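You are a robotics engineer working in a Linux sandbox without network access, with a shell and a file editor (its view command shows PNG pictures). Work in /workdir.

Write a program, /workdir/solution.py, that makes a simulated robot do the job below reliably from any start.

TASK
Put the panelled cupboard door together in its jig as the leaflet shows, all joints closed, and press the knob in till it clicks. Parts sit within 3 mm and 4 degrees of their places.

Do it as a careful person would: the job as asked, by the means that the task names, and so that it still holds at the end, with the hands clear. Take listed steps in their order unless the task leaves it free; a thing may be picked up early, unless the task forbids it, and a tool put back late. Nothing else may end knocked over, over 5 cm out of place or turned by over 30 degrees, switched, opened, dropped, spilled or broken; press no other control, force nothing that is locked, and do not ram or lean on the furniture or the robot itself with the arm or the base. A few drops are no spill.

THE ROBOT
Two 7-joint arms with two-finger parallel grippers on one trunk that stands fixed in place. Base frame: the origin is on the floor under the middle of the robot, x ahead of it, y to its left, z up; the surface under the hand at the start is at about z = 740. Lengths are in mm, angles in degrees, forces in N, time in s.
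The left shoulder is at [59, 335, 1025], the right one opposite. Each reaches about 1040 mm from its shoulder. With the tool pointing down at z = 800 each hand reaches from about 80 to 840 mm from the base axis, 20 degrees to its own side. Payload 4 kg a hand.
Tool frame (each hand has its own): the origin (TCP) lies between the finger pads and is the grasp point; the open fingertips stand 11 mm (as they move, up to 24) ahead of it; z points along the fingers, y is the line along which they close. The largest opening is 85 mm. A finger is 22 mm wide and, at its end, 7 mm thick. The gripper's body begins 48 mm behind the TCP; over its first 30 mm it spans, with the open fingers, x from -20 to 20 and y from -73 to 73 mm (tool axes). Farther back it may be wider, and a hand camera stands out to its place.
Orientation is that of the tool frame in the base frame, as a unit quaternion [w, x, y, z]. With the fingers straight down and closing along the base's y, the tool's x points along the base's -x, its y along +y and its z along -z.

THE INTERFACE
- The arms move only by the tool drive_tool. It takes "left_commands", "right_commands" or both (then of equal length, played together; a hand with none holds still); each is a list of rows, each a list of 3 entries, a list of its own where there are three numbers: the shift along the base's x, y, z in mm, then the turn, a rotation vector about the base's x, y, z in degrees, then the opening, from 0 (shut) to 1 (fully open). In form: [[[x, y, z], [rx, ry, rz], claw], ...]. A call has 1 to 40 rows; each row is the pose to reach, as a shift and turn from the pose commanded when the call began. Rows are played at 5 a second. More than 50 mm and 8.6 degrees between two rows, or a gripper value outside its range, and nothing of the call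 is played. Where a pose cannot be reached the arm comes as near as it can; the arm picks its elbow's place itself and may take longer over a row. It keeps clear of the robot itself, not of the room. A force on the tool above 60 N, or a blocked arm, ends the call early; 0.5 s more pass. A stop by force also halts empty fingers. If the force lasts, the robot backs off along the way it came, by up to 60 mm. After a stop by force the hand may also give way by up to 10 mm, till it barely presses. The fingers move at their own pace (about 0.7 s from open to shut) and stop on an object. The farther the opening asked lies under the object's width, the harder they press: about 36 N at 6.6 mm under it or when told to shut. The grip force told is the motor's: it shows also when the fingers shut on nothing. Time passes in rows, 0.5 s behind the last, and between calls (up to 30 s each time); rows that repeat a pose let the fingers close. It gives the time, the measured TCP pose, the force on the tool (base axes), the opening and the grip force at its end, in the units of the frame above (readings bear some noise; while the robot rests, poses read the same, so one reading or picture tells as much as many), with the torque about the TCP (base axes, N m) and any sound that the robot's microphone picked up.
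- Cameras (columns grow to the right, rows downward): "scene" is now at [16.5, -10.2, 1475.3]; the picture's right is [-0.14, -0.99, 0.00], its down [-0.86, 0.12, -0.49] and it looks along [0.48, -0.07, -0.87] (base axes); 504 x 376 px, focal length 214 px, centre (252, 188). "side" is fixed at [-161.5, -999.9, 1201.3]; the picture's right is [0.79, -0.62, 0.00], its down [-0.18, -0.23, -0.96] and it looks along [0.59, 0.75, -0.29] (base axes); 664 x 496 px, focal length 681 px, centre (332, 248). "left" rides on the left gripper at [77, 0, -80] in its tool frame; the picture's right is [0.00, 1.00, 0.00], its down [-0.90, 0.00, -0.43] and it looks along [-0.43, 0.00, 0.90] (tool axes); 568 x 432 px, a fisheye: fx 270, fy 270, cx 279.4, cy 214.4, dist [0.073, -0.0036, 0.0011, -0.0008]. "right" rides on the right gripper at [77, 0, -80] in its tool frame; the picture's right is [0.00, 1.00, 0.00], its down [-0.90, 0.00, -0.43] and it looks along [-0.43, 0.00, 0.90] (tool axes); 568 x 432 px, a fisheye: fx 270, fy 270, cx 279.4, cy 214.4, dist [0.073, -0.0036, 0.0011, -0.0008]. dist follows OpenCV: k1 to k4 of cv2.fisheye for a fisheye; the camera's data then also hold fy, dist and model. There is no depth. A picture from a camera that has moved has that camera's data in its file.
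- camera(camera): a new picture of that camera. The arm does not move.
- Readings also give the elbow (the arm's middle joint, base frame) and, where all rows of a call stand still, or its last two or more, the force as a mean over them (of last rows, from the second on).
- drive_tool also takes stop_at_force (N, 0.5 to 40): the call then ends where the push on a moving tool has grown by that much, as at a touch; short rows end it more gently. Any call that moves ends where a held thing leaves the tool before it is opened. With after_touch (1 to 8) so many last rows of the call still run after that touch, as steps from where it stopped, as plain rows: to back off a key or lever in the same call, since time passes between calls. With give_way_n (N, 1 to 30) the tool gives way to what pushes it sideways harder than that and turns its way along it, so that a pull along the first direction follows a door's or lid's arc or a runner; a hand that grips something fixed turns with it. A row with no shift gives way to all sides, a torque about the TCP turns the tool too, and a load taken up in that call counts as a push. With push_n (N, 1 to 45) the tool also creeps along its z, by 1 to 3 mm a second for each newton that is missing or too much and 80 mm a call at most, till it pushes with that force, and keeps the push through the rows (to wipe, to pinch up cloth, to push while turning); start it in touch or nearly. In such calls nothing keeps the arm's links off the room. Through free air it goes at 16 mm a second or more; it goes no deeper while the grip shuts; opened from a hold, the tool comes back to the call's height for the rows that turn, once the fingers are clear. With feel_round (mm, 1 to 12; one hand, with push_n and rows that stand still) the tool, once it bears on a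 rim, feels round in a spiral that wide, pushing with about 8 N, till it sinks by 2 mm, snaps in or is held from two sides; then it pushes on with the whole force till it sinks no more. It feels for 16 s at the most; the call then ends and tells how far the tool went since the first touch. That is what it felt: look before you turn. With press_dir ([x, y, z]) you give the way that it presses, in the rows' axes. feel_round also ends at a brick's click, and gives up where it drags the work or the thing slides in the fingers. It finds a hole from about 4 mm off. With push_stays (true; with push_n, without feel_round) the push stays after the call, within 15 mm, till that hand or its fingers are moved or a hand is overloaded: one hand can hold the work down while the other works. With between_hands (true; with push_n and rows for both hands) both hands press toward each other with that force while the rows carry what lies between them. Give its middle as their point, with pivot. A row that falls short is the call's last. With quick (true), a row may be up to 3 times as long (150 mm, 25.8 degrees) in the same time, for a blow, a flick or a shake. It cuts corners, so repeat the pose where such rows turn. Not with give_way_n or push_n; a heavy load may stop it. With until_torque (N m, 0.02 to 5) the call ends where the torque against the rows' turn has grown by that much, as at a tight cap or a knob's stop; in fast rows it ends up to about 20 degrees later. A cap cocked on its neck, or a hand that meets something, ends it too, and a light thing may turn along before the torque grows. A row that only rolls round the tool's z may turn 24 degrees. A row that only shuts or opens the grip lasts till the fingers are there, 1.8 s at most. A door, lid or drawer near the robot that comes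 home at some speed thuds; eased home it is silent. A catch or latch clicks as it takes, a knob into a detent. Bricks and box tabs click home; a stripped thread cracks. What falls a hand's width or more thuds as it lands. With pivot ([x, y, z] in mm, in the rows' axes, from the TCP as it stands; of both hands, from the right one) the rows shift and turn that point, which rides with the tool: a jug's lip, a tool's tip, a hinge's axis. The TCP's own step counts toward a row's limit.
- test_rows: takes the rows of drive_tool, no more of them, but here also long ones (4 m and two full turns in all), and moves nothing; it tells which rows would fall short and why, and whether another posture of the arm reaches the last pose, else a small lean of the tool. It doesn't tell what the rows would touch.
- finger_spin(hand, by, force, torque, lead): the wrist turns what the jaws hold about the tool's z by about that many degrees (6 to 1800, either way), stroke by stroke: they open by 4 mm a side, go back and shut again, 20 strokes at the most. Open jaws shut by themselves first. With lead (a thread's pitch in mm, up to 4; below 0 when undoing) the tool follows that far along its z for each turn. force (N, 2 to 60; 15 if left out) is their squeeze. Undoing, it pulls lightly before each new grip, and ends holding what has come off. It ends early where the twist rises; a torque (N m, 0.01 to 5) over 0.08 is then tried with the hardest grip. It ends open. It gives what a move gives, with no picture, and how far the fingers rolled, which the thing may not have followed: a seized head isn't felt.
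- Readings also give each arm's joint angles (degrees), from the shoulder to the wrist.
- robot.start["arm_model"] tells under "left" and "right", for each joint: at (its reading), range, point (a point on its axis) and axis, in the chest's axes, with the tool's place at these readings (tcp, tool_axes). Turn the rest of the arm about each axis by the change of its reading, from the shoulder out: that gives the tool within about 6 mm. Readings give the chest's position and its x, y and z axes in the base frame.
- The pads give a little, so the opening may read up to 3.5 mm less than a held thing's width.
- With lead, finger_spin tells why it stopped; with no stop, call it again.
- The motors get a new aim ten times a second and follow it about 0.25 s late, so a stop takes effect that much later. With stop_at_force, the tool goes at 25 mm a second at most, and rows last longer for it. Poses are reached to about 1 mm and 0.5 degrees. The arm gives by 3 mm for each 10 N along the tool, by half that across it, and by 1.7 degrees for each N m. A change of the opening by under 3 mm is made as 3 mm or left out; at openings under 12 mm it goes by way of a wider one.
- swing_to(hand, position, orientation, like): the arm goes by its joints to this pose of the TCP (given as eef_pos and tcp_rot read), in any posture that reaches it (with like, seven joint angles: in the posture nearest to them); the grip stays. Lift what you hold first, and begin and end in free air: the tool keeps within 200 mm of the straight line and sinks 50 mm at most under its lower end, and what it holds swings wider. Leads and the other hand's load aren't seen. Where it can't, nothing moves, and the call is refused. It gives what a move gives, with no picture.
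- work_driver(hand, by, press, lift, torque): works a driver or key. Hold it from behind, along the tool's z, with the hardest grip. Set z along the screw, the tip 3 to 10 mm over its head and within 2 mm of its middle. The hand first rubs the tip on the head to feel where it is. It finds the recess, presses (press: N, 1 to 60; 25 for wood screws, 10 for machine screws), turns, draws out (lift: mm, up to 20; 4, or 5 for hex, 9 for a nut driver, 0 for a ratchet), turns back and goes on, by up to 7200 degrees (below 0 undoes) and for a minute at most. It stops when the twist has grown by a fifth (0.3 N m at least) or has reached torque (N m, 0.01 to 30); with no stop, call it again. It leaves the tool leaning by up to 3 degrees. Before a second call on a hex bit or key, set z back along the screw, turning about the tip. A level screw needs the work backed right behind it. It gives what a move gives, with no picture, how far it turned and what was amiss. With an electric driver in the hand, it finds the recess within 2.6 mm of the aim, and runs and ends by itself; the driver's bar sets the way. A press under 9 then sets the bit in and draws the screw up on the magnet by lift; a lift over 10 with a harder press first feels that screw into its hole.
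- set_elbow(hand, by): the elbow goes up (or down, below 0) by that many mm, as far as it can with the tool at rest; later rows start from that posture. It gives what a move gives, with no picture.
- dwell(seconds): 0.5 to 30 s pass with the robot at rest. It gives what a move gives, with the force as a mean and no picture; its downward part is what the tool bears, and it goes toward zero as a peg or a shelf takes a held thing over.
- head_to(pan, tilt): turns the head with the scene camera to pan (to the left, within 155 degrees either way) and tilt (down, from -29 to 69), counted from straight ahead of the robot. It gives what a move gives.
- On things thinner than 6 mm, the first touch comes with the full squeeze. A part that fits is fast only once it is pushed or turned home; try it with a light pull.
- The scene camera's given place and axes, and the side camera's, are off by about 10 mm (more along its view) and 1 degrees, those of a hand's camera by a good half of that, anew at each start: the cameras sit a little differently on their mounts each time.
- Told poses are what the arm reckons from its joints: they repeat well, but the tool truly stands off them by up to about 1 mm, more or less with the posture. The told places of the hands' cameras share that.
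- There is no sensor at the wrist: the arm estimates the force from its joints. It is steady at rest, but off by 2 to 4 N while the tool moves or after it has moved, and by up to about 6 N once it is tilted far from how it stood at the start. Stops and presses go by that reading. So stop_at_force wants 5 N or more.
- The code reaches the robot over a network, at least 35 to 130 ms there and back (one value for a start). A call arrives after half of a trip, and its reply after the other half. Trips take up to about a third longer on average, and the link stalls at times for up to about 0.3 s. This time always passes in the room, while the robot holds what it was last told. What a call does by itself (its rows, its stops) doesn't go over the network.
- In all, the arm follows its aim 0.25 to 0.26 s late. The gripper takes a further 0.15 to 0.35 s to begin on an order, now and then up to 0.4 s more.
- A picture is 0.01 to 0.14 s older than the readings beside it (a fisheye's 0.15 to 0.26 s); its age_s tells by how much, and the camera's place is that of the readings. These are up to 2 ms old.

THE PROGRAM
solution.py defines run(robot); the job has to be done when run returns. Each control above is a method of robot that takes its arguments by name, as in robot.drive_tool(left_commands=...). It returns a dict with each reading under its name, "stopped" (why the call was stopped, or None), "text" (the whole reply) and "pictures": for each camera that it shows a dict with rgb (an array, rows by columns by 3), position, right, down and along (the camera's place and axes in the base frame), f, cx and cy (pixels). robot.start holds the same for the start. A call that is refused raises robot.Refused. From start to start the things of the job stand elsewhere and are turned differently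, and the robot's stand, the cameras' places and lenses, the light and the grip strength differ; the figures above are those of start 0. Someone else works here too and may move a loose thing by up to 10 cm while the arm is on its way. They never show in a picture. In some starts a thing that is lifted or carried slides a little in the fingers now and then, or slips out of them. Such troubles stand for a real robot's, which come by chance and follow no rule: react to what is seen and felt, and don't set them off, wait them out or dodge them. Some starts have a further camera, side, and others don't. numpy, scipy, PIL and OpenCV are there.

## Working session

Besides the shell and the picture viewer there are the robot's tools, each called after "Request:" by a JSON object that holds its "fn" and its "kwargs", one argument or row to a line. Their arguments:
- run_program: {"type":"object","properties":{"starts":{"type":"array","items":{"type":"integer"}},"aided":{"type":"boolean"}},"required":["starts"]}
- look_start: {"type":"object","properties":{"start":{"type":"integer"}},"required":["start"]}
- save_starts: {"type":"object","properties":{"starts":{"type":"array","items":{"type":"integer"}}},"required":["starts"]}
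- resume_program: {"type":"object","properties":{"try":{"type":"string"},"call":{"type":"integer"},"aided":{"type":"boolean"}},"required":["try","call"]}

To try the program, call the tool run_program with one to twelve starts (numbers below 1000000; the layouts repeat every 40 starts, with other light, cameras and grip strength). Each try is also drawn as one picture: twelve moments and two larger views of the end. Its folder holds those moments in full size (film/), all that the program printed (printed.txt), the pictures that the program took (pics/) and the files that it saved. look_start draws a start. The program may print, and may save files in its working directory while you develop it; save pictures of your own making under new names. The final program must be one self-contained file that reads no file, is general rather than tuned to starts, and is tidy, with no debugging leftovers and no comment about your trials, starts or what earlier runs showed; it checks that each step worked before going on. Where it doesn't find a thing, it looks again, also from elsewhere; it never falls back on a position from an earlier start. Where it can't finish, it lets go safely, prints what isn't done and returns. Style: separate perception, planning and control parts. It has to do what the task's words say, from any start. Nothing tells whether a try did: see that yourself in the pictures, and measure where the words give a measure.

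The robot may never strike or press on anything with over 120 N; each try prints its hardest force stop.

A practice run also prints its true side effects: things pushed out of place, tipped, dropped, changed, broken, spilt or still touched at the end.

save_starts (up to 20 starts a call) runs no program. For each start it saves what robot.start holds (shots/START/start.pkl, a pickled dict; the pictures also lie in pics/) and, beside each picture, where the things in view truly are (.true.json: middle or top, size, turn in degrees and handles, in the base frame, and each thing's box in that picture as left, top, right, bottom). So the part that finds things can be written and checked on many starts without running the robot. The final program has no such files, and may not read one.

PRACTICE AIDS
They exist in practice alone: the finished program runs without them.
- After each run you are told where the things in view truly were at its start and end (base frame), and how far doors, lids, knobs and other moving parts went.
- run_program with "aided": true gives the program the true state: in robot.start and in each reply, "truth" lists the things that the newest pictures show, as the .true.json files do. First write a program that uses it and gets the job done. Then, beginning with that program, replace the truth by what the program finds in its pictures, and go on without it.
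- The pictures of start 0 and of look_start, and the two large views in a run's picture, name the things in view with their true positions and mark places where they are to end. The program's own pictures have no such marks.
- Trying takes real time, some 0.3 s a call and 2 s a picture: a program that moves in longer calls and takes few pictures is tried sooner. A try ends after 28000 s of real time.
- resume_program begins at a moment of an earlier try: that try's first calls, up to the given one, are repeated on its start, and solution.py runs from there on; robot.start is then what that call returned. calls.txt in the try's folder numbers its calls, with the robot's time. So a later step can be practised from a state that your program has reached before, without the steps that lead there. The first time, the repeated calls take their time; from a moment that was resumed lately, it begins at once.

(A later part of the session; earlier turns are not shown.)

```bash
cd /workdir && cat src/p3_planning.py
```

```text
# =============================================================================
# Planning
# =============================================================================

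# ---- What an arm reaches -----------------------------------------------------

LEFT, RIGHT = 1, -1
SHOULDER = np.array([60.0, 335.0, 1025.0])
UPPER_ARM, FOREARM, WRIST_TO_TCP = 420.8, 314.4, 309.4
REACH = 731.0
JOINT_LIMITS = np.array([168, 120, 168, 141, 168, 113, 168])
SWIVELS, BENDS = np.array(list(itertools.product(range(-40, 81, 15), (1, -1))), float).T


def shoulder(side):
    return SHOULDER * (1, side, 1)


def wrists(poses):
    return poses[..., :3, 3] - WRIST_TO_TCP * poses[..., :3, 2]


def signed_angle(a, b, axis):
    return np.degrees(np.arctan2((np.cross(a, b) * axis).sum(-1), (a * b).sum(-1)))


def postures(side, poses):
    """Joint angles for each pose, swivel of the elbow and bend of the wrist, and how far each wrist is out."""
    mirror = np.array([1.0, side, 1.0])
    along, across = (poses[:, None, :3, 2] * mirror), -side * poses[:, None, :3, 1] * mirror
    wrist = (wrists(poses) * mirror - SHOULDER)[:, None]
    reach, line = np.linalg.norm(wrist, axis=-1, keepdims=True), unit(wrist)
    foot = (UPPER_ARM ** 2 - FOREARM ** 2 + reach ** 2) / (2 * reach)
    up, angles = unit(Z - line[..., 2:] * line), np.radians(SWIVELS)[:, None]
    elbow = foot * line + np.sqrt(np.maximum(UPPER_ARM ** 2 - foot ** 2, 1)) * (
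        np.cos(angles) * up + np.sin(angles) * np.cross(up, line))
    upper, fore = unit(elbow), unit(wrist - elbow)
    second, fourth = unit(np.cross(Z, upper)), unit(np.cross(upper, fore))
    sixth = unit(np.cross(fore, along)) * BENDS[:, None]
    joints = [(Y, second, -Z), (Z, upper, second), (second, fourth, upper), (upper, fore, fourth),
              (fourth, sixth, fore), (fore, along, sixth), (sixth, across, along)]
    return np.stack([signed_angle(*joint) for joint in joints], -1), reach[:, 0, 0]


def excess(value, start, scale):
    return (np.maximum(value - start, 0) / scale) ** 2


def strains(side, poses):
    """How awkward each pose is in each posture; infinite where it is out of reach."""
    joints, reach = postures(side, poses)
    q = np.abs(joints)
    cost = (excess(reach, 690, 45)[:, None] + excess(q[..., 3], 125, 15) + excess(q[..., 5], 95, 20)
            + excess(q[..., [0, 2, 4]], 125, 40).sum(-1) + 0.6 * excess(-q[..., 5], -25, 20)
            + excess(q[..., 6], 145, 30) + 0.5 * ((SWIVELS - 20) / 50) ** 2)
    wrist = wrists(poses)
    cost += (excess(-wrist[:, 0], -260, 90) * (side * wrist[:, 1] < 330) + excess(-side * wrist[:, 1], 0, 160))[:, None]
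    return np.where((reach > REACH)[:, None] | (q > JOINT_LIMITS).any(-1), np.inf, cost), joints


def strain(side, poses):
    poses = np.asarray(poses)
    return strains(side, poses.reshape(-1, 4, 4))[0].min(1).reshape(poses.shape[:-2])


def best_postures(side, poses, now):
    """Postures at the first pose from which the further ones are easily reached, the best first."""
    cost, joints = strains(side, np.asarray(poses))
    wraps = (np.abs(np.diff(joints, axis=0)) > 150).any((0, 2))
    cost = cost.max(0) + 5 * wraps + np.linalg.norm(joints[0] - now, axis=1) / 400
    return [joints[0, k] for k in np.argsort(cost) if np.isfinite(cost[k])]


class Chain:
    """An arm's joint axes, as the robot tells them at the start."""

    def __init__(self, model, chest, tool):
        self.at, self.tool = np.array(model["at"], float), tool
        self.points = apply(chest, model["point"])
        self.axes = unit(np.array(model["axis"]) @ chest[:3, :3].T)

    def forward(self, joints):
        """The tool's poses and the elbow's places for rows of joint angles."""
        T = np.tile(np.eye(4), (len(joints), 1, 1))
        for k, (point, axis) in enumerate(zip(self.points, self.axes)):
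            if k == 3:
                elbows = T[:, :3, :3] @ point + T[:, :3, 3]
            step = np.tile(np.eye(4), (len(joints), 1, 1))
            step[:, :3, :3] = Rotation.from_rotvec(np.outer(joints[:, k] - self.at[k], axis), degrees=True).as_matrix()
            step[:, :3, 3] = point - step[:, :3, :3] @ point
            T = T @ step
        return T @ self.tool, elbows


# ---- What a hand would meet --------------------------------------------------

class Boxes:
    """The boxes of some bodies, as arrays."""

    def __init__(self, bodies):
        bodies = list(bodies)
        corners = [body.shape.boxes for body in bodies]
        self.centres = np.concatenate([apply(body.T, c.mean(1)) for body, c in zip(bodies, corners)])
        self.axes = np.concatenate([np.tile(body.T[:3, :3], (len(c), 1, 1)) for body, c in zip(bodies, corners)])
        self.halves = np.concatenate([(c[:, 1] - c[:, 0]) / 2 for c in corners])


def clearance(poses, carried, fixed, cap=25.0):
    """For each pose, the least gap (up to the cap) between the boxes it carries and the fixed ones."""
    poses = np.asarray(poses).reshape(-1, 4, 4)
    centres = np.einsum("pij,mj->pmi", poses[:, :3, :3], carried.centres) + poses[:, None, :3, 3]
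    offsets = np.einsum("pmfi,fij->pmfj", centres[:, :, None] - fixed.centres, fixed.axes)
    rough = np.linalg.norm(np.maximum(np.abs(offsets) - fixed.halves, 0), axis=-1)
    p, m, f = np.nonzero(rough < cap + np.linalg.norm(carried.halves, axis=1)[:, None])
    own = (fixed.axes[f].transpose(0, 2, 1) @ poses[p, :3, :3] @ carried.axes[m]).transpose(0, 2, 1)
    other = np.broadcast_to(np.eye(3), own.shape)
    crossed = np.cross(own[:, :, None], other[:, None]).reshape(-1, 9, 3)
    axes = unit(np.concatenate([own, other, crossed], 1))
    gaps = (np.abs(np.einsum("nai,ni->na", axes, offsets[p, m, f]))
            - np.einsum("nai,ni->na", np.abs(axes), fixed.halves[f])
            - np.einsum("nak,nk->na", np.abs(axes @ own.transpose(0, 2, 1)), carried.halves[m]))
    gaps[np.linalg.norm(axes, axis=-1) < 0.9] = -np.inf
    least = np.full(len(poses), cap)
    np.minimum.at(least, p, gaps.max(1))
    return least


@lru_cache(maxsize=None)
def hand_boxes(gap):
    return Boxes([Body("hand", np.eye(4), hand_shape(round(gap)))])


def part_boxes(part, T=np.eye(4)):
    return Boxes([part.at(T)])


def sweep(T, way, step=12.0):
    """The poses on a straight move from T by this vector, ends included."""
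    count = int(np.linalg.norm(way) / step) + 2
    return between(T, shift(way) @ T, np.linspace(0, 1, count))


# ---- Ways through free air ---------------------------------------------------

FREE_AIR = 32.0
BENT_WRIST = 14.0  # a swing cannot end with the wrist straighter than this
LEVERS = np.array([11.0, 12.0, 8.0, 9.0, 5.0, 6.0, 2.5])  # about how far a degree of each joint moves a load
TRUNK = [obstacle("robot", np.eye(4), (-200, 140), span(130), (0, 1560)),
         obstacle("robot", np.eye(4), (-200, 125), span(400), (0, 1060))]


def home(side):
    return shift((400, 480 * side, 1050)) @ turn(Z, 45 * side) @ DOWN


def within_reach(side, poses, limit):
    """The poses, drawn in toward the shoulder on the level where they would be too far."""
    arm = wrists(poses) - shoulder(side)
    level = np.linalg.norm(arm[:, :2], axis=1)
    allowed = np.sqrt(np.maximum(limit ** 2 - arm[:, 2] ** 2, 100 ** 2))
    poses = poses.copy()
    poses[:, :2, 3] -= arm[:, :2] * np.maximum(1 - allowed / level, 0)[:, None]
    return poses


def way_out(side, T, carried, fixed):
    """The end of a short, clear, straight move from T into free air; T itself if it is there already."""
    room = clearance(T, carried, fixed, FREE_AIR)[0]
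    best = (room, T)
    for length, direction in itertools.product((25, 50, 80, 120), (Z, -T[:3, 2], -X, unit(Z - X))):
        if best[0] >= FREE_AIR:
            break
        poses = sweep(T, direction * length, 8)
        rooms = clearance(poses, carried, fixed, FREE_AIR)
        if rooms.min() > min(room - 1.5, 12) and rooms[-1] > best[0] + 2 and np.isfinite(strain(side, poses[-1])):
            best = (rooms[-1], poses[-1])
    return best[1]


class Airway:
    """Finds ways in joint space for one arm and what it carries."""

    def __init__(self, chain, carried, fixed, random):
        self.chain, self.carried, self.fixed, self.random = chain, carried, fixed, random

    def clear(self, joints, margin):
        tools, elbows = self.chain.forward(joints)
        wrist = wrists(tools)
        shares = np.linspace(0, 1, 5)[:, None, None]
        forearm = (wrist + shares * (elbows - wrist)).reshape(-1, 3)
        offsets = np.einsum("pfi,fij->pfj", forearm[:, None] - self.fixed.centres, self.fixed.axes)
        apart = np.linalg.norm(np.maximum(np.abs(offsets) - self.fixed.halves, 0), axis=-1).min(1)
        return (apart.reshape(5, -1).min(0) > 52) & (clearance(tools, self.carried, self.fixed, 20) >= margin(tools))

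    def find(self, start, goal):
        """Postures to pass, the goal among them, or None."""
        ends = self.chain.forward(np.array([start, goal]))[0]
        room = clearance(ends, self.carried, self.fixed)

        def margin(tools):
            away = np.linalg.norm(tools[:, None, :3, 3] - ends[:, :3, 3], axis=-1)
            return np.minimum((np.maximum(room - 4, 2) + 0.12 * away).min(1), 20)

        def joined(a, b):
            joints = np.linspace(a, b, int(np.abs(b - a) @ LEVERS / 16) + 2)
            return self.clear(joints[::5], margin).all() and self.clear(joints, margin).all()

        if joined(start, goal):
            return [goal]
        count = 500
        stops = start + self.random.uniform(0, 1, (count, 1)) * (goal - start) + (
            self.random.normal(size=(count, 7)) * (25, 20, 15, 25, 20, 25, 15) * self.random.uniform(0.2, 1.3, (count, 1)))
        stops = stops[(np.abs(stops) < JOINT_LIMITS).all(1) & (stops[:, 3] > 15) & (np.abs(stops[:, 5]) > BENT_WRIST)]
        stops = stops[self.clear(stops, lambda tools: 20)]
        lengths = np.linalg.norm((stops - start) * LEVERS, axis=1) + np.linalg.norm((goal - stops) * LEVERS, axis=1)
        after_start, before_goal = [], []
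        for stop in stops[np.argsort(lengths)[:120]]:
            first, last = joined(start, stop), joined(stop, goal)
            if first and last:
                return [stop, goal]
            after_start += [stop] * bool(first)
            before_goal += [stop] * bool(last)
        for a, b in itertools.product(after_start[:9], before_goal[:9]):
            if joined(a, b):
                return [a, b, goal]
        return None

    def swings(self, a, b):
        """The way from posture a to b, cut into swings in which the tool strays little from a straight line."""
        places = self.chain.forward(np.linspace(a, b, 13))[0][:, :3, 3]
        bulge = np.linalg.norm(places - np.linspace(places[0], places[-1], 13), axis=1).max()
        if bulge < 120 and places[:, 2].min() > places[[0, -1], 2].min() - 25:
            return [b]
        stops = [a + share * (b - a) for share in (0.5, 0.4, 0.6, 0.3, 0.7)]
        stop = max(stops, key=lambda q: min(abs(q[5]), BENT_WRIST))
        return self.swings(a, stop) + self.swings(stop, b)


# ---- Where to look from ------------------------------------------------------

def sphere_points(count):
    k = np.arange(count) + 0.5
    z, angle = 1 - 2 * k / count, k * np.pi * (3 - np.sqrt(5))
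    return np.column_stack([np.sqrt(1 - z * z) * np.cos(angle), np.sqrt(1 - z * z) * np.sin(angle), z])


SIGHT_LINES = sphere_points(400)
AIM = inv(CAMERA @ turn(X, 9))


def bearing(azimuth, elevation):
    """The direction toward an eye; at azimuth 0 it is on the robot's side, at 90 on the left."""
    a, e = np.radians([azimuth, elevation])
    return np.array([-np.cos(a) * np.cos(e), np.sin(a) * np.cos(e), np.sin(e)])


def survey_poses(side):
    """Tool poses from which a hand's camera looks down on its half of the bench."""
    stations = (((380, 370, 1110), 0), ((620, 330, 1080), -5), ((600, 60, 1075), -12), ((370, 90, 1110), 0))
    return [shift(np.multiply(eye, (1, side, 1))) @ turn(Y, tilt) @ turn(Z, 25 * side) @ DOWN @ shift(-CAMERA[:3, 3])
            for eye, tilt in stations]


def calibration_poses(side, jig):
    """Tool poses that show the jig from several sides, with the camera rolled differently in each."""
    poses = []
    for azimuth, elevation, yaw in ((0, 58, 25), (55, 48, 65), (25, 38, 95), (5, 58, 125), (0, 82, 175)):
        line = bearing(azimuth * side, elevation)
        poses.append(frame(turn(Z, yaw * side)[:3, 1], -line, jig.position + 30 * Z + 250 * line) @ AIM)
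    return poses


def viewpoints(side, now, points, toward, away, bodies, fixed, cone=40):
    """Tool poses whose camera sees the points from about this direction and distance, with their costs."""
    points = np.atleast_2d(points)
    focus = points.mean(0)
    lines = np.concatenate([[unit(toward)], SIGHT_LINES])
    angles = np.degrees(np.arccos(np.clip(lines @ unit(toward), -1, 1)))
    rolls = np.array([turn(Z, angle) for angle in range(0, 360, 20)])
    poses, costs = [], []
    for line, angle in zip(lines[angles < cone], angles[angles < cone]):
        blocked = np.any([hidden(points, focus + line * away, body, 0.0) for body in bodies], 0).mean()
        for stretch in (1.0, 1.35):
            poses.append(frame(X + 0.01 * Y, -line, focus + line * away * stretch) @ rolls @ AIM)
            costs += [(angle / 22) ** 2 + 7 * blocked + 3 * (stretch - 1)] * len(rolls)
    poses = np.concatenate(poses)
    swing = Rotation.from_matrix(poses[:, :3, :3] @ now[:3, :3].T).magnitude()
    costs = np.array(costs) + 0.7 * strain(side, poses) + 0.25 * swing
    order = np.argsort(costs)[:np.isfinite(costs).sum()]
    found = []
    for first in range(0, len(order), 120):
        batch = order[first:first + 120]
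        for k in batch[clearance(poses[batch], hand_boxes(FULL_GAP), fixed) > 18]:
            if all(distance(poses[k], T)[1] > 25 for _, T in found):
                found.append((costs[k], poses[k]))
        if len(found) >= 5:
            break
    return found[:5]


# ---- Grips -------------------------------------------------------------------

class Grip:
    """A place of the tool in a part's frame, the width it shuts on, and how little it is liked."""

    def __init__(self, T, width, cost):
        self.T, self.width, self.cost = T, width, cost


HALF_TURNS = [np.eye(4), turn(X, 180), turn(Y, 180), turn(Z, 180)]
KNOB_ROLLS = [turn(X, angle) for angle in range(0, 360, 20)]
SYMMETRIES = {"plain stile": HALF_TURNS[::2], "drilled stile": HALF_TURNS[:1], "end rail": HALF_TURNS[::2],
              "middle rail": HALF_TURNS, "panel": HALF_TURNS, "knob": KNOB_ROLLS}


def pinch(tip, approach, closing, tilt, width):
    """The tool with its fingertips at a point, tilted from the approach about the line they close along."""
    along = turn(closing, tilt)[:3, :3] @ approach
    return frame(np.cross(closing, along), along, np.asarray(tip) - fingertip(width) * along)


def bar_grips(places, tilts, liked_tilt):
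    """Grips across a bar's width from a face, and across its thickness from an edge."""
< truncated lines 326-348 >
...kind):
    if kind == "knob":
        basic, copies = knob_grips(), KNOB_ROLLS[:1]
    elif kind == "panel":
        basic, copies = panel_grips(), HALF_TURNS
    elif kind.endswith("stile"):
        places = [(0, 0.0), (-30, 0.4), (30, 0.4), (-72, 1.0), (72, 1.0)]
        basic, copies = bar_grips(places, (0, -20, 20, -40, 40), 0), HALF_TURNS[:2]
    else:
        places = [(12, 0.0), (-12, 0.0), (32, 0.4), (-32, 0.4)]
        basic, copies = bar_grips(places, (0, -15, 15, -30, 30, -45, 45, -55, 55), 45), HALF_TURNS[:2]
    return [Grip(copy @ T @ flip, width, cost) for T, width, cost in basic
            for copy in copies for flip in (HALF_TURNS[0], HALF_TURNS[3])]


# ---- The door ----------------------------------------------------------------

class Slot:
    """A place in the door: the part's pose in the jig, its way in, and what guides it there."""

    def __init__(self, name, kind, T, way, travel, mates):
        self.name, self.kind, self.T, self.way, self.travel, self.mates = name, kind, T, way, travel, mates


def door_slots():
    shoulders = PLATE + WIDTH
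    top = frame(Y, -X, Z * (shoulders + RAIL_LENGTH + WIDTH / 2))
    rails = ("right rail", "middle rail", "left rail")
    slots = [Slot("bottom stile", "plain stile", frame(-Y, -X, Z * (PLATE + WIDTH / 2)), -Z, JIG_TOP - PLATE, ())]
    for name, place in zip(rails, (-1, 0, 1)):
        T = frame(-Z if place > 0 else Z, -X, (0, place * RAIL_PITCH, shoulders + RAIL_LENGTH / 2))
        slots.append(Slot(name, "end rail" if place else "middle rail", T, -Z, TENON_LENGTH, ("bottom stile",)))
    for name, place, mates in (("right panel", -1, rails[:2]), ("left panel", 1, rails[1:])):
        T = frame(-Y, -X, (0, place * RAIL_PITCH / 2, shoulders - GROOVE_DEPTH + PANEL_HEIGHT / 2))
        slots.append(Slot(name, "panel", T, -Z, GROOVE_DEPTH + RAIL_LENGTH + TENON_LENGTH, mates))
    slots.append(Slot("top stile", "drilled stile", top, -Z, TENON_LENGTH, rails))
    slots.append(Slot("knob", "knob", shift(apply(top, HOLE_PLACE) - COLLAR * X), X, PIN_TIP - COLLAR, ("top stile",)))
    return {slot.name: slot for slot in slots}


SLOTS = door_slots()
STAGES = [["bottom stile"], ["right rail", "middle rail", "left rail"], ["right panel", "left panel"],
          ["top stile"], ["knob"]]
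HOVER = 5.0


def door_play(scene):
    """The jig and the door's parts, set to their true places, with the play that each has there."""
    frees = [Free(scene.jig, (0.001,) * 6)]
    for name, body in scene.door.items():
        body.T = scene.jig.T @ SLOTS[name].T
        foot = shift(np.r_[body.position[:2], BENCH + PLATE])
        frees.append(Free(body, (0.5, 0.5, 0.2, 0.1, 0.4, 0.15 if body.kind.endswith("stile") else 0.7), foot))
    return frees


def seat(slot, jig, door):
    """Where a part belongs, given where the parts that take it truly stand."""
    if slot.kind == "knob":
        return door["top stile"].T @ inv(SLOTS["top stile"].T) @ slot.T
    T = jig.T @ slot.T
    if not slot.mates:
        return T
    if len(slot.mates) == 1:
        strayed = door[slot.mates[0]].T @ inv(jig.T @ SLOTS[slot.mates[0]].T)
        mortise = T[:3, 3] - Z * RAIL_LENGTH / 2
        return shift((apply(strayed, mortise) - mortise) * (1, 1, 0)) @ T
    mouth = np.array([RAIL_LENGTH / 2 + 8, 0, 0])
    truly = np.array([apply(door[name].T, mouth * np.sign(door[name].T[2, 0])) for name in slot.mates])
    line = truly[-1] - truly[0]
    yaw = signed_angle(jig.T[:3, 1], unit(line * (1, 1, 0)), Z)
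    return pose(turn(Z, yaw)[:3, :3] @ T[:3, :3], np.r_[truly.mean(0)[:2], T[2, 3]])


# ---- Taking, passing and placing ---------------------------------------------

LIFT, PANEL_LIFT, RETREAT = 34.0, 50.0, 55.0


class Pick:
    """A way to take a part: the hand, its grip and opening, and how the part stands when gripped."""

    def __init__(self, side, grip, stance, opening, cost):
        self.side, self.grip, self.stance, self.opening, self.cost = side, grip, stance, opening, cost

    def tool(self, part):
        return part.T @ self.stance @ self.grip.T

    def lift(self, part):
        """Straight up; a standing panel is drawn out along its own height."""
        up = (part.T @ self.stance)[:3, 1]
        return PANEL_LIFT * up * np.sign(up[2]) if part.kind == "panel" and abs(up[2]) > 0.9 else LIFT * Z


def stances(part):
    """Other poses, with their costs, that come to the same or that the part takes up freely."""
    if part.kind == "knob":
        level = turn(X, signed_angle(part.T[:3, 2], Z - part.T[2, 0] * part.T[:3, 0], part.T[:3, 0]))
        return [(level @ roll, 0.0) for roll in KNOB_ROLLS]
    if part.kind == "panel" and abs(part.T[2, 1]) > 0.9:
        foot = -Y * np.sign(part.T[2, 1]) * PANEL_HEIGHT / 2
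        return [(about(foot, turn(X, lean)), 0.3 * abs(lean)) for lean in (0, -2, 2, -4, 4)]
    return [(np.eye(4), 0.0)]


def picks(part, fixed):
    """All ways to take a part from where it is."""
    options = [Pick(None, grip, stance, 0, cost + grip.cost) for grip in grips_of(part.kind) for stance, cost in stances(part)]
    options = [o for o in options if o.tool(part)[2, 2] < -0.25]
    if not options:
        return []
    tools = np.array([o.tool(part) for o in options])
    lifted = np.array([shift(o.lift(part)) for o in options]) @ tools
    efforts = {side: np.maximum(strain(side, tools), strain(side, lifted)) for side in (LEFT, RIGHT)}
    found = []
    for k, option in enumerate(options):
        able = [side for side in efforts if np.isfinite(efforts[side][k])]
        if not able or clearance(tools[k], hand_boxes(option.grip.width), fixed)[0] < 1.2:
            continue
        for spare, cost in ((16, 0.0), (9, 0.8)):
            opening = option.grip.width + spare
            room = clearance(sweep(shift(Z * 1.5) @ tools[k], option.lift(part), 23), hand_boxes(opening), fixed).min()
            if room > 1.5:
                cost += option.cost + excess(-room, -4, 4)
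                found += [Pick(side, option.grip, option.stance, opening, cost + efforts[side][k]) for side in able]
                break
    return sorted(found, key=lambda pick: pick.cost)


def release_gap(grip):
    return grip.width + 10


def placing_cost(side, grip, goal, way, travel, fixed):
    """How awkward it is to bring a gripped part to a goal along a way, and to let go there."""
    tool = goal @ grip.T
    if tool[2, 2] > 0.05:
        return np.inf
    coming, leaving = sweep(tool, -way * (travel + HOVER + 6), 25), sweep(tool, -tool[:3, 2] * RETREAT, 28)
    cost = strain(side, np.concatenate([coming, leaving])).max()
    if not np.isfinite(cost):
        return np.inf
    room = min(clearance(coming, hand_boxes(grip.width), fixed).min(),
               clearance(leaving, hand_boxes(release_gap(grip)), fixed).min())
    return cost + excess(-room, -4, 4) + 0.5 * (tool[2, 0] > 0.3) if room > 1.2 else np.inf


def placings(side, grips, slot, goal, fixed):
    """For each grip that allows it, the least cost of seating the part and the symmetry to use."""
    found = {}
    for grip in grips:
        options = [(placing_cost(side, grip, goal @ symmetry, slot.way, slot.travel, fixed), k)
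                   for k, symmetry in enumerate(SYMMETRIES[slot.kind])]
        cost, k = min(options)
        if np.isfinite(cost):
            found[grip] = cost, SYMMETRIES[slot.kind][k]
    return found


class Plan:
    """How a part gets into its slot; with a meeting pose it changes hands there."""

    def __init__(self, part, slot, pick, grip, symmetry, cost, meeting=None):
        self.part, self.slot, self.pick, self.grip = part, slot, pick, grip
        self.symmetry, self.cost, self.meeting = symmetry, cost, meeting


def direct_plans(part, slot, goal, options, fixed):
    plans = []
    for side in (LEFT, RIGHT):
        mine = [pick for pick in options if pick.side == side]
        ends = placings(side, {pick.grip for pick in mine}, slot, goal, fixed)
        plans += [Plan(part, slot, pick, pick.grip, ends[pick.grip][1], pick.cost + ends[pick.grip][0])
                  for pick in mine if pick.grip in ends]
    return sorted(plans, key=lambda plan: plan.cost)


MEETINGS = np.array([shift((x, y, z)) @ turn(Z, yaw) @ turn(X, roll)
                     for x, y, z in ((470, 0, 960), (400, 0, 1000), (450, 110, 1000), (450, -110, 1000))
                     for yaw in range(0, 360, 30) for roll in range(0, 360, 15)])


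def hands_apart(first, second):
    """Whether one hand can come to its grip, and the other leave its own, with both on the part."""
    for mover, stayer in ((first, second), (second, first)):
        still = Boxes([Body("hand", stayer.T, hand_shape(round(stayer.width)))])
        if clearance(sweep(mover.T, -mover.T[:3, 2] * RETREAT, 28), hand_boxes(mover.width + 22), still).min() < 8:
            return False
    return True


def handover_plans(part, slot, goal, options, fixed, most=4):
    """Plans in which the other hand takes the part over in the air."""
    upright = [grip for grip in grips_of(part.kind) if grip.width < WIDTH]
    ends = {side: placings(side, upright, slot, goal, fixed) for side in (LEFT, RIGHT)}
    pairs = [(pick.cost + 2 * grip.cost + cost, pick, grip, symmetry)
             for pick in options[:60] for grip, (cost, symmetry) in ends[-pick.side].items()]
    plans = []
    for cost, pick, grip, symmetry in sorted(pairs, key=lambda pair: pair[0]):
        if len(plans) >= 3 * most:
            break
        if not hands_apart(pick.grip, grip):
            continue
        giver, taker = MEETINGS @ pick.grip.T, MEETINGS @ grip.T
        spread = pick.side * (wrists(giver) - wrists(taker))[:, 1]
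        swing = Rotation.from_matrix(giver[:, :3, :3] @ pick.tool(part)[:3, :3].T).magnitude()
        costs = (strain(pick.side, giver) + strain(-pick.side, taker) + excess(-spread, -380, 120) + 0.3 * swing
                 + excess(giver[:, 2, 2], -0.55, 0.3) + excess(taker[:, 2, 2], -0.55, 0.3))
        for k in np.argsort(costs)[:12]:
            if np.isfinite(costs[k]) and min(
                    clearance([giver[k], taker[k]], hand_boxes(FULL_GAP), fixed).min(),
                    clearance(MEETINGS[k], part_boxes(part), fixed)[0]) > 22:
                plans.append(Plan(part, slot, pick, grip, symmetry, cost + costs[k] + 1, MEETINGS[k]))
                break
    return sorted(plans, key=lambda plan: plan.cost)[:most]


def plans_for(part, slot, goal, fixed):
    """Ways to get a part into its slot, the best first."""
    options = [pick for pick in picks(part, fixed) if part.kind != "knob" or pick.grip.T[0, 2] > 0.6]
    plans = direct_plans(part, slot, goal, options, fixed)
    if not plans and part.kind.endswith("stile"):
        plans = handover_plans(part, slot, goal, options, fixed)
    return plans


def best_pairs(costs):
    """Of all (part, slot) pairs, those that leave like parts their easier slots; the easiest first."""
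    def in_all(pair):
        part, slot = pair
        return costs[pair] + sum(cost for (p, s), cost in costs.items()
                                 if s.kind == slot.kind and p is not part and s is not slot)

    return sorted((pair for pair in costs if in_all(pair) <= min(in_all(p) for p in costs if p[1].kind == pair[1].kind)),
                  key=costs.get)


def brace_for(stile, side, presser, fixed):
    """The best tool pose for holding the top stile while the other hand, at these poses, presses the knob."""
    others = Boxes([Body("hand", T, hand_shape(40)) for T in presser])
    options = []
    for grip, place in itertools.product(grips_of(stile.kind), (0, 110)):
        tool = stile.T @ shift(X * place) @ grip.T
        offset = abs(grip.T[0, 3] + place - HOLE_PLACE[0])
        if grip.width < WIDTH and tool[2, 2] < -0.5 and abs(grip.T[0, 3] + place) < STILE_LENGTH / 2 - 14:
            coming = sweep(tool, -tool[:3, 2] * RETREAT, 28)
            opened = hand_boxes(grip.width + 14)
            if clearance(coming, opened, fixed).min() > 3 and clearance(coming, opened, others).min() > 9:
                options.append((strain(side, coming).max() + offset / 40 + (1 + tool[2, 2]), tool))
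    options = [option for option in options if np.isfinite(option[0])]
    return min(options, key=lambda option: option[0]) if options else (np.inf, None)


# ---- Laying a part down where it is handier ----------------------------------

def free_spots(part, jig, fixed):
    """Roomy places on the bench before the jig where the part could lie: a few for each way it may point."""
    rest = KNOB_LYING if part.kind == "knob" else shift(Z * (BENCH + THICKNESS / 2))
    origin = jig.position * (1, 1, 0)
    places = origin + np.array(list(itertools.product(range(-240, 60, 25), range(-330, 400, 25), [0])))
    spots = []
    for yaw in range(0, 360, 30):
        poses = np.array([shift(place) for place in places]) @ turn(Z, yaw) @ rest
        nearest = places[:, 0] + apply(turn(Z, yaw), part.shape.skin)[:, 0].min()
        room = clearance(shift(Z * 0.5) @ poses, part_boxes(part), fixed, cap=70)
        worth = room / 35 - (np.linalg.norm(places[:, :2] - (480, 0), axis=1) / 230) ** 2
        worth[(room < 18) | (nearest < origin[0] - 262)] = -np.inf
        for _ in range(3):
            k = worth.argmax()
            if np.isfinite(worth[k]):
                spots.append((worth[k], poses[k]))
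                worth[np.linalg.norm(places - places[k], axis=1) < 110] = -np.inf
    return sorted(spots, key=lambda spot: -spot[0])


def lying_ways(part):
    """The turns of a part that leave it lying as before."""
    return KNOB_ROLLS if part.kind == "knob" else HALF_TURNS[:2]


def best_laying(part, options, spot, fixed):
    """The pick, and the part's pose at the spot, with which it is laid there most easily."""
    best = (np.inf, None, None)
    for pick in options:
        if pick.cost >= best[0]:
            break
        for way in lying_ways(part):
            tool = spot @ way @ pick.grip.T
            if tool[2, 2] < -0.5 and abs(tool[2, 1]) < 0.2:
                cost = pick.cost + placing_cost(pick.side, pick.grip, shift(Z) @ spot @ way, -Z, 20, fixed)
                if cost < best[0]:
                    best = (cost, pick, spot @ way)
    return best


def shifts_for(part, options, scene, onward):
    """Ways (cost, pick, new pose) to lay a part elsewhere; onward tells what the rest would cost from a pose."""
    others = [body for body in scene.obstacles(part) if body is not scene.bench]
    fixed, found = Boxes(scene.obstacles(part)), []
    for worth, spot in free_spots(part, scene.jig, Boxes(others)):
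        cost, pick, goal = best_laying(part, options[:30], spot, fixed)
        if pick:
            found.append((cost - worth + 2 * min(onward(goal), 8), pick, goal))
            if len(found) >= 8 and min(option[0] for option in found) < options[0].cost + 1:
                break
    return sorted(found, key=lambda option: option[0])
```

```bash
cd /workdir && cat src/p4_control.py
```

```text
# =============================================================================
# Control
# =============================================================================

class Refusal(Trouble):
    """The robot would not make a move."""


class Rig:
    """The robot's two hands and their latest readings."""

    def __init__(self, robot):
        self.robot = robot
        self.hands = {side: Hand(self, side) for side in (LEFT, RIGHT)}
        self.at_rest, self.clicks = False, 0
        self.read(robot.start)
        chest = pose(np.transpose(robot.start["chest axes"]), robot.start["chest position"])
        for hand in self.hands.values():
            hand.chain, hand.aim = Chain(robot.start["arm_model"][hand.name], chest, hand.T), hand.T

    def read(self, reply):
        for hand in self.hands.values():
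            hand.read(reply)

    def call(self, control, **arguments):
        try:
            reply = getattr(self.robot, control)(**arguments)
        except self.robot.Refused as refusal:
            raise Refusal(f"{control} was refused: {refusal}") from refusal
        if "left_eef_pos" in reply:
            self.read(reply)
            self.at_rest = control == "dwell"
            self.clicks += "click" in reply["text"]
        return reply

    def rest(self):
        if not self.at_rest:
            self.call("dwell", seconds=0.5)


def limb(start, end, radius):
    return obstacle("hand", frame(X + 0.01 * Y, end - start, start), span(radius), span(radius),
                    (-radius / 2, np.linalg.norm(end - start) + radius / 2))


class Hand:
    """One arm with its gripper and camera, and the part that it holds.

    T is the tool's pose as read, aim the pose last asked of it, held the load's pose in the tool.
    """

    def __init__(self, rig, side):
        self.rig, self.side, self.name = rig, side, "left" if side == LEFT else "right"
        self.lens, self.claw = Lens(), 1.0
        self.chain = self.aim = self.load = self.grip = self.held = None

    @property
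    def other(self):
        return self.rig.hands[-self.side]

    @property
    def free(self):
        return self.claw > 0

    def read(self, reply):
        w, x, y, z = reply[self.name + "_tcp_rot"]
        self.T = pose(Rotation.from_quat([x, y, z, w]).as_matrix(), reply[self.name + "_eef_pos"])
        self.gap = min(reply[self.name + "_finger_gap"], FULL_GAP)
        self.force = np.array(reply[self.name + "_contact_force"], float)
        self.joints = np.array(reply[self.name + "_joint angles"], float)
        self.elbow = np.array(reply[self.name + "_elbow"], float)
        if self.load:
            self.load.T = self.T @ self.held

    def gripper(self, T, own_view=False):
        return Body("hand", T, hand_shape(round(self.gap), own_view))

    def bodies(self, own_view=False):
        return [self.gripper(self.T, own_view), limb(wrists(self.T), self.elbow, 46),
                limb(self.elbow, shoulder(self.side), 48)]

    def boxes(self):
        """The gripper and its load, in the tool's frame."""
        return Boxes([self.gripper(np.eye(4))] + ([self.load.at(self.held)] if self.load else []))

    def tool_for(self, T):
        """The tool pose that puts the held part at T."""
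        return T @ inv(self.held)

    def look(self):
        self.rig.rest()
        picture = self.rig.call("camera", camera=self.name)["pictures"][self.name]
        return View(picture, self.lens, self.bodies(own_view=True) + self.other.bodies())

    # ---- Moves ----

    def rows(self, poses):
        steps = [step_between(self.aim, T) for T in poses]
        return {self.name + "_commands": [[move.tolist(), spin.tolist(), self.claw] for move, spin in steps]}

    def reaches(self, poses):
        return "fall short" not in self.rig.call("test_rows", **self.rows(poses))["text"]

    def move(self, goal, control, **arguments):
        """Call a control that takes this hand to a goal; tells why it stopped early, if it did."""
        stopped = self.rig.call(control, **arguments)["stopped"]
        if stopped and "stop_at_force" in arguments:
            way = step_between(self.aim, goal)[0]
            share = step_between(self.aim, self.T)[0] @ way / (way @ way + 1e-9)
            self.aim = between(self.aim, goal, [share])[0]
        else:
            self.aim = self.T if stopped or distance(self.T, goal)[0] > 15 else goal
        if self.load and self.gap < 2:
            part, self.load = self.load, None
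            raise Trouble(f"the {part.kind} slipped out of the {self.name} hand")
        return stopped

    def play(self, poses, **options):
        return self.move(poses[-1], "drive_tool", **self.rows(poses), **options)

    def check_arrival(self, stopped, goal):
        length, angle = distance(self.T, goal)
        if stopped or length > 8 or angle > 4:
            raise Trouble(f"the {self.name} hand did not get through ({stopped or 'it fell short'})")

    def go(self, goal):
        """Go straight through free air."""
        self.check_arrival(self.play(along_path([self.aim, goal], 25, 5)), goal)

    def go_by(self, vector):
        self.go(shift(vector) @ self.aim)

    def back_off(self):
        self.go_by(-RETREAT * self.aim[:3, 2])

    def swing(self, goal, posture):
        x, y, z, w = Rotation.from_matrix(goal[:3, :3]).as_quat().tolist()
        self.check_arrival(self.move(goal, "swing_to", hand=self.name, position=goal[:3, 3].tolist(),
                                     orientation=[w, x, y, z], like=posture.tolist()), goal)

    def feel(self, goal, force=8.0):
        """Go straight toward a pose till the push has grown by this force; tells whether it has."""
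        rows = along_path([self.aim, goal], 4.0, 2.0)
        return any(self.play(piece, stop_at_force=force) for piece in np.array_split(rows, -(-len(rows) // 40)))

    # ---- Fingers ----

    def open(self, gap):
        self.load = None
        if not (self.free and abs(gap - self.gap) < 3):
            self.claw = float(min(gap, FULL_GAP) / FULL_GAP)
            self.play([self.aim] * 4)

    def shut(self, width):
        """Shut the fingers; tells whether they stopped on something this wide."""
        self.claw = 0.0
        self.play([self.aim] * 5)
        return -4.0 < self.gap - width < 2.5

    def carry(self, part, grip):
        """From now on the part rides with this hand, centred and squared up by the pads."""
        held = inv(self.T) @ part.T @ grip.T
        squared = frame(np.cross(Y, held[:3, 2]), held[:3, 2] * (1, 0, 1), held[:3, 3] * (1, 0, 1))
        self.load, self.grip, self.held = part, grip, squared @ inv(grip.T)
        part.T = self.T @ self.held


class Pilot:
    """Takes the hands through free air, clear of the scene and of each other."""

    def __init__(self, rig, scene):
        self.rig, self.scene, self.random = rig, scene, np.random.default_rng(0)

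    def try_travel(self, hand, goal, then=()):
        """Go to the goal, if there is a clear way, in a posture that also reaches the further poses."""
        carried, other = hand.boxes(), hand.other.bodies()
        fixed = Boxes(self.scene.obstacles(hand.load) + other + TRUNK)
        if clearance(goal, carried, fixed)[0] < 1:
            return False
        if hand.other.free and clearance([goal, *then], carried, Boxes(other)).min() < 20:
            return False
        gate = way_out(hand.side, goal, carried, fixed)
        choices = best_postures(hand.side, [gate, goal, *then], hand.joints)
        airway = Airway(hand.chain, carried, fixed, self.random)
        choices = [q for q in choices if airway.clear(q[None], lambda tools: -20)[0]][:4]
        out = way_out(hand.side, hand.aim, carried, fixed)
        if choices and out is not hand.aim and hand.reaches([out]):
            hand.go(out)
        for posture in choices:
            if self.fly(hand, airway, gate, posture) and (gate is goal and not then or hand.reaches([goal, *then])):
                if gate is not goal:
                    hand.go(goal)
                return True
        return False

    @staticmethod
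    def fly(hand, airway, goal, posture):
        stops = airway.find(hand.joints, posture)
        if stops is None:
            return False
        steps = [q for a, b in zip([hand.joints] + stops, stops) for q in airway.swings(a, b)]
        try:
            for T, q in zip([*hand.chain.forward(np.array(steps))[0][:-1], goal], steps):
                hand.swing(T, q)
        except Refusal:
            return False
        return True

    def travel(self, hand, goal, then=()):
        """As try_travel; failing that, with the other hand out of the way, and by way of home."""
        if self.try_travel(hand, goal, then):
            return
        if hand.other.free and self.park(hand.other) and self.try_travel(hand, goal, then):
            return
        if not (self.park(hand) and self.try_travel(hand, goal, then)):
            raise Trouble(f"the {hand.name} hand finds no way to {goal[:3, 3].round()}")

    def park(self, hand):
        return distance(hand.T, home(hand.side))[0] < 20 or self.try_travel(hand, home(hand.side))

    def view_of(self, points, toward, away, hands=None, cone=40, reserved=()):
        """A list with one view of the points from about this direction and distance; empty if none is had.

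        Whichever free hand is best placed takes it; it stays clear of the reserved bodies.
        """
        posts = []
        for hand in [hand for hand in hands or self.rig.hands.values() if hand.free]:
            busy = [] if hand.other.free else hand.other.bodies()
            fixed = Boxes(self.scene.obstacles() + busy + list(reserved) + TRUNK)
            posts += [(cost, hand.side, T) for cost, T in viewpoints(
                hand.side, hand.T, points, toward, away, self.scene.things() + busy[:1], fixed, cone)]
        for _, side, T in sorted(posts, key=lambda post: post[0])[:6]:
            hand = self.rig.hands[side]
            hand.open(FULL_GAP)
            if self.try_travel(hand, T) or hand.other.free and self.park(hand.other) and self.try_travel(hand, T):
                return [hand.look()]
        return []
```

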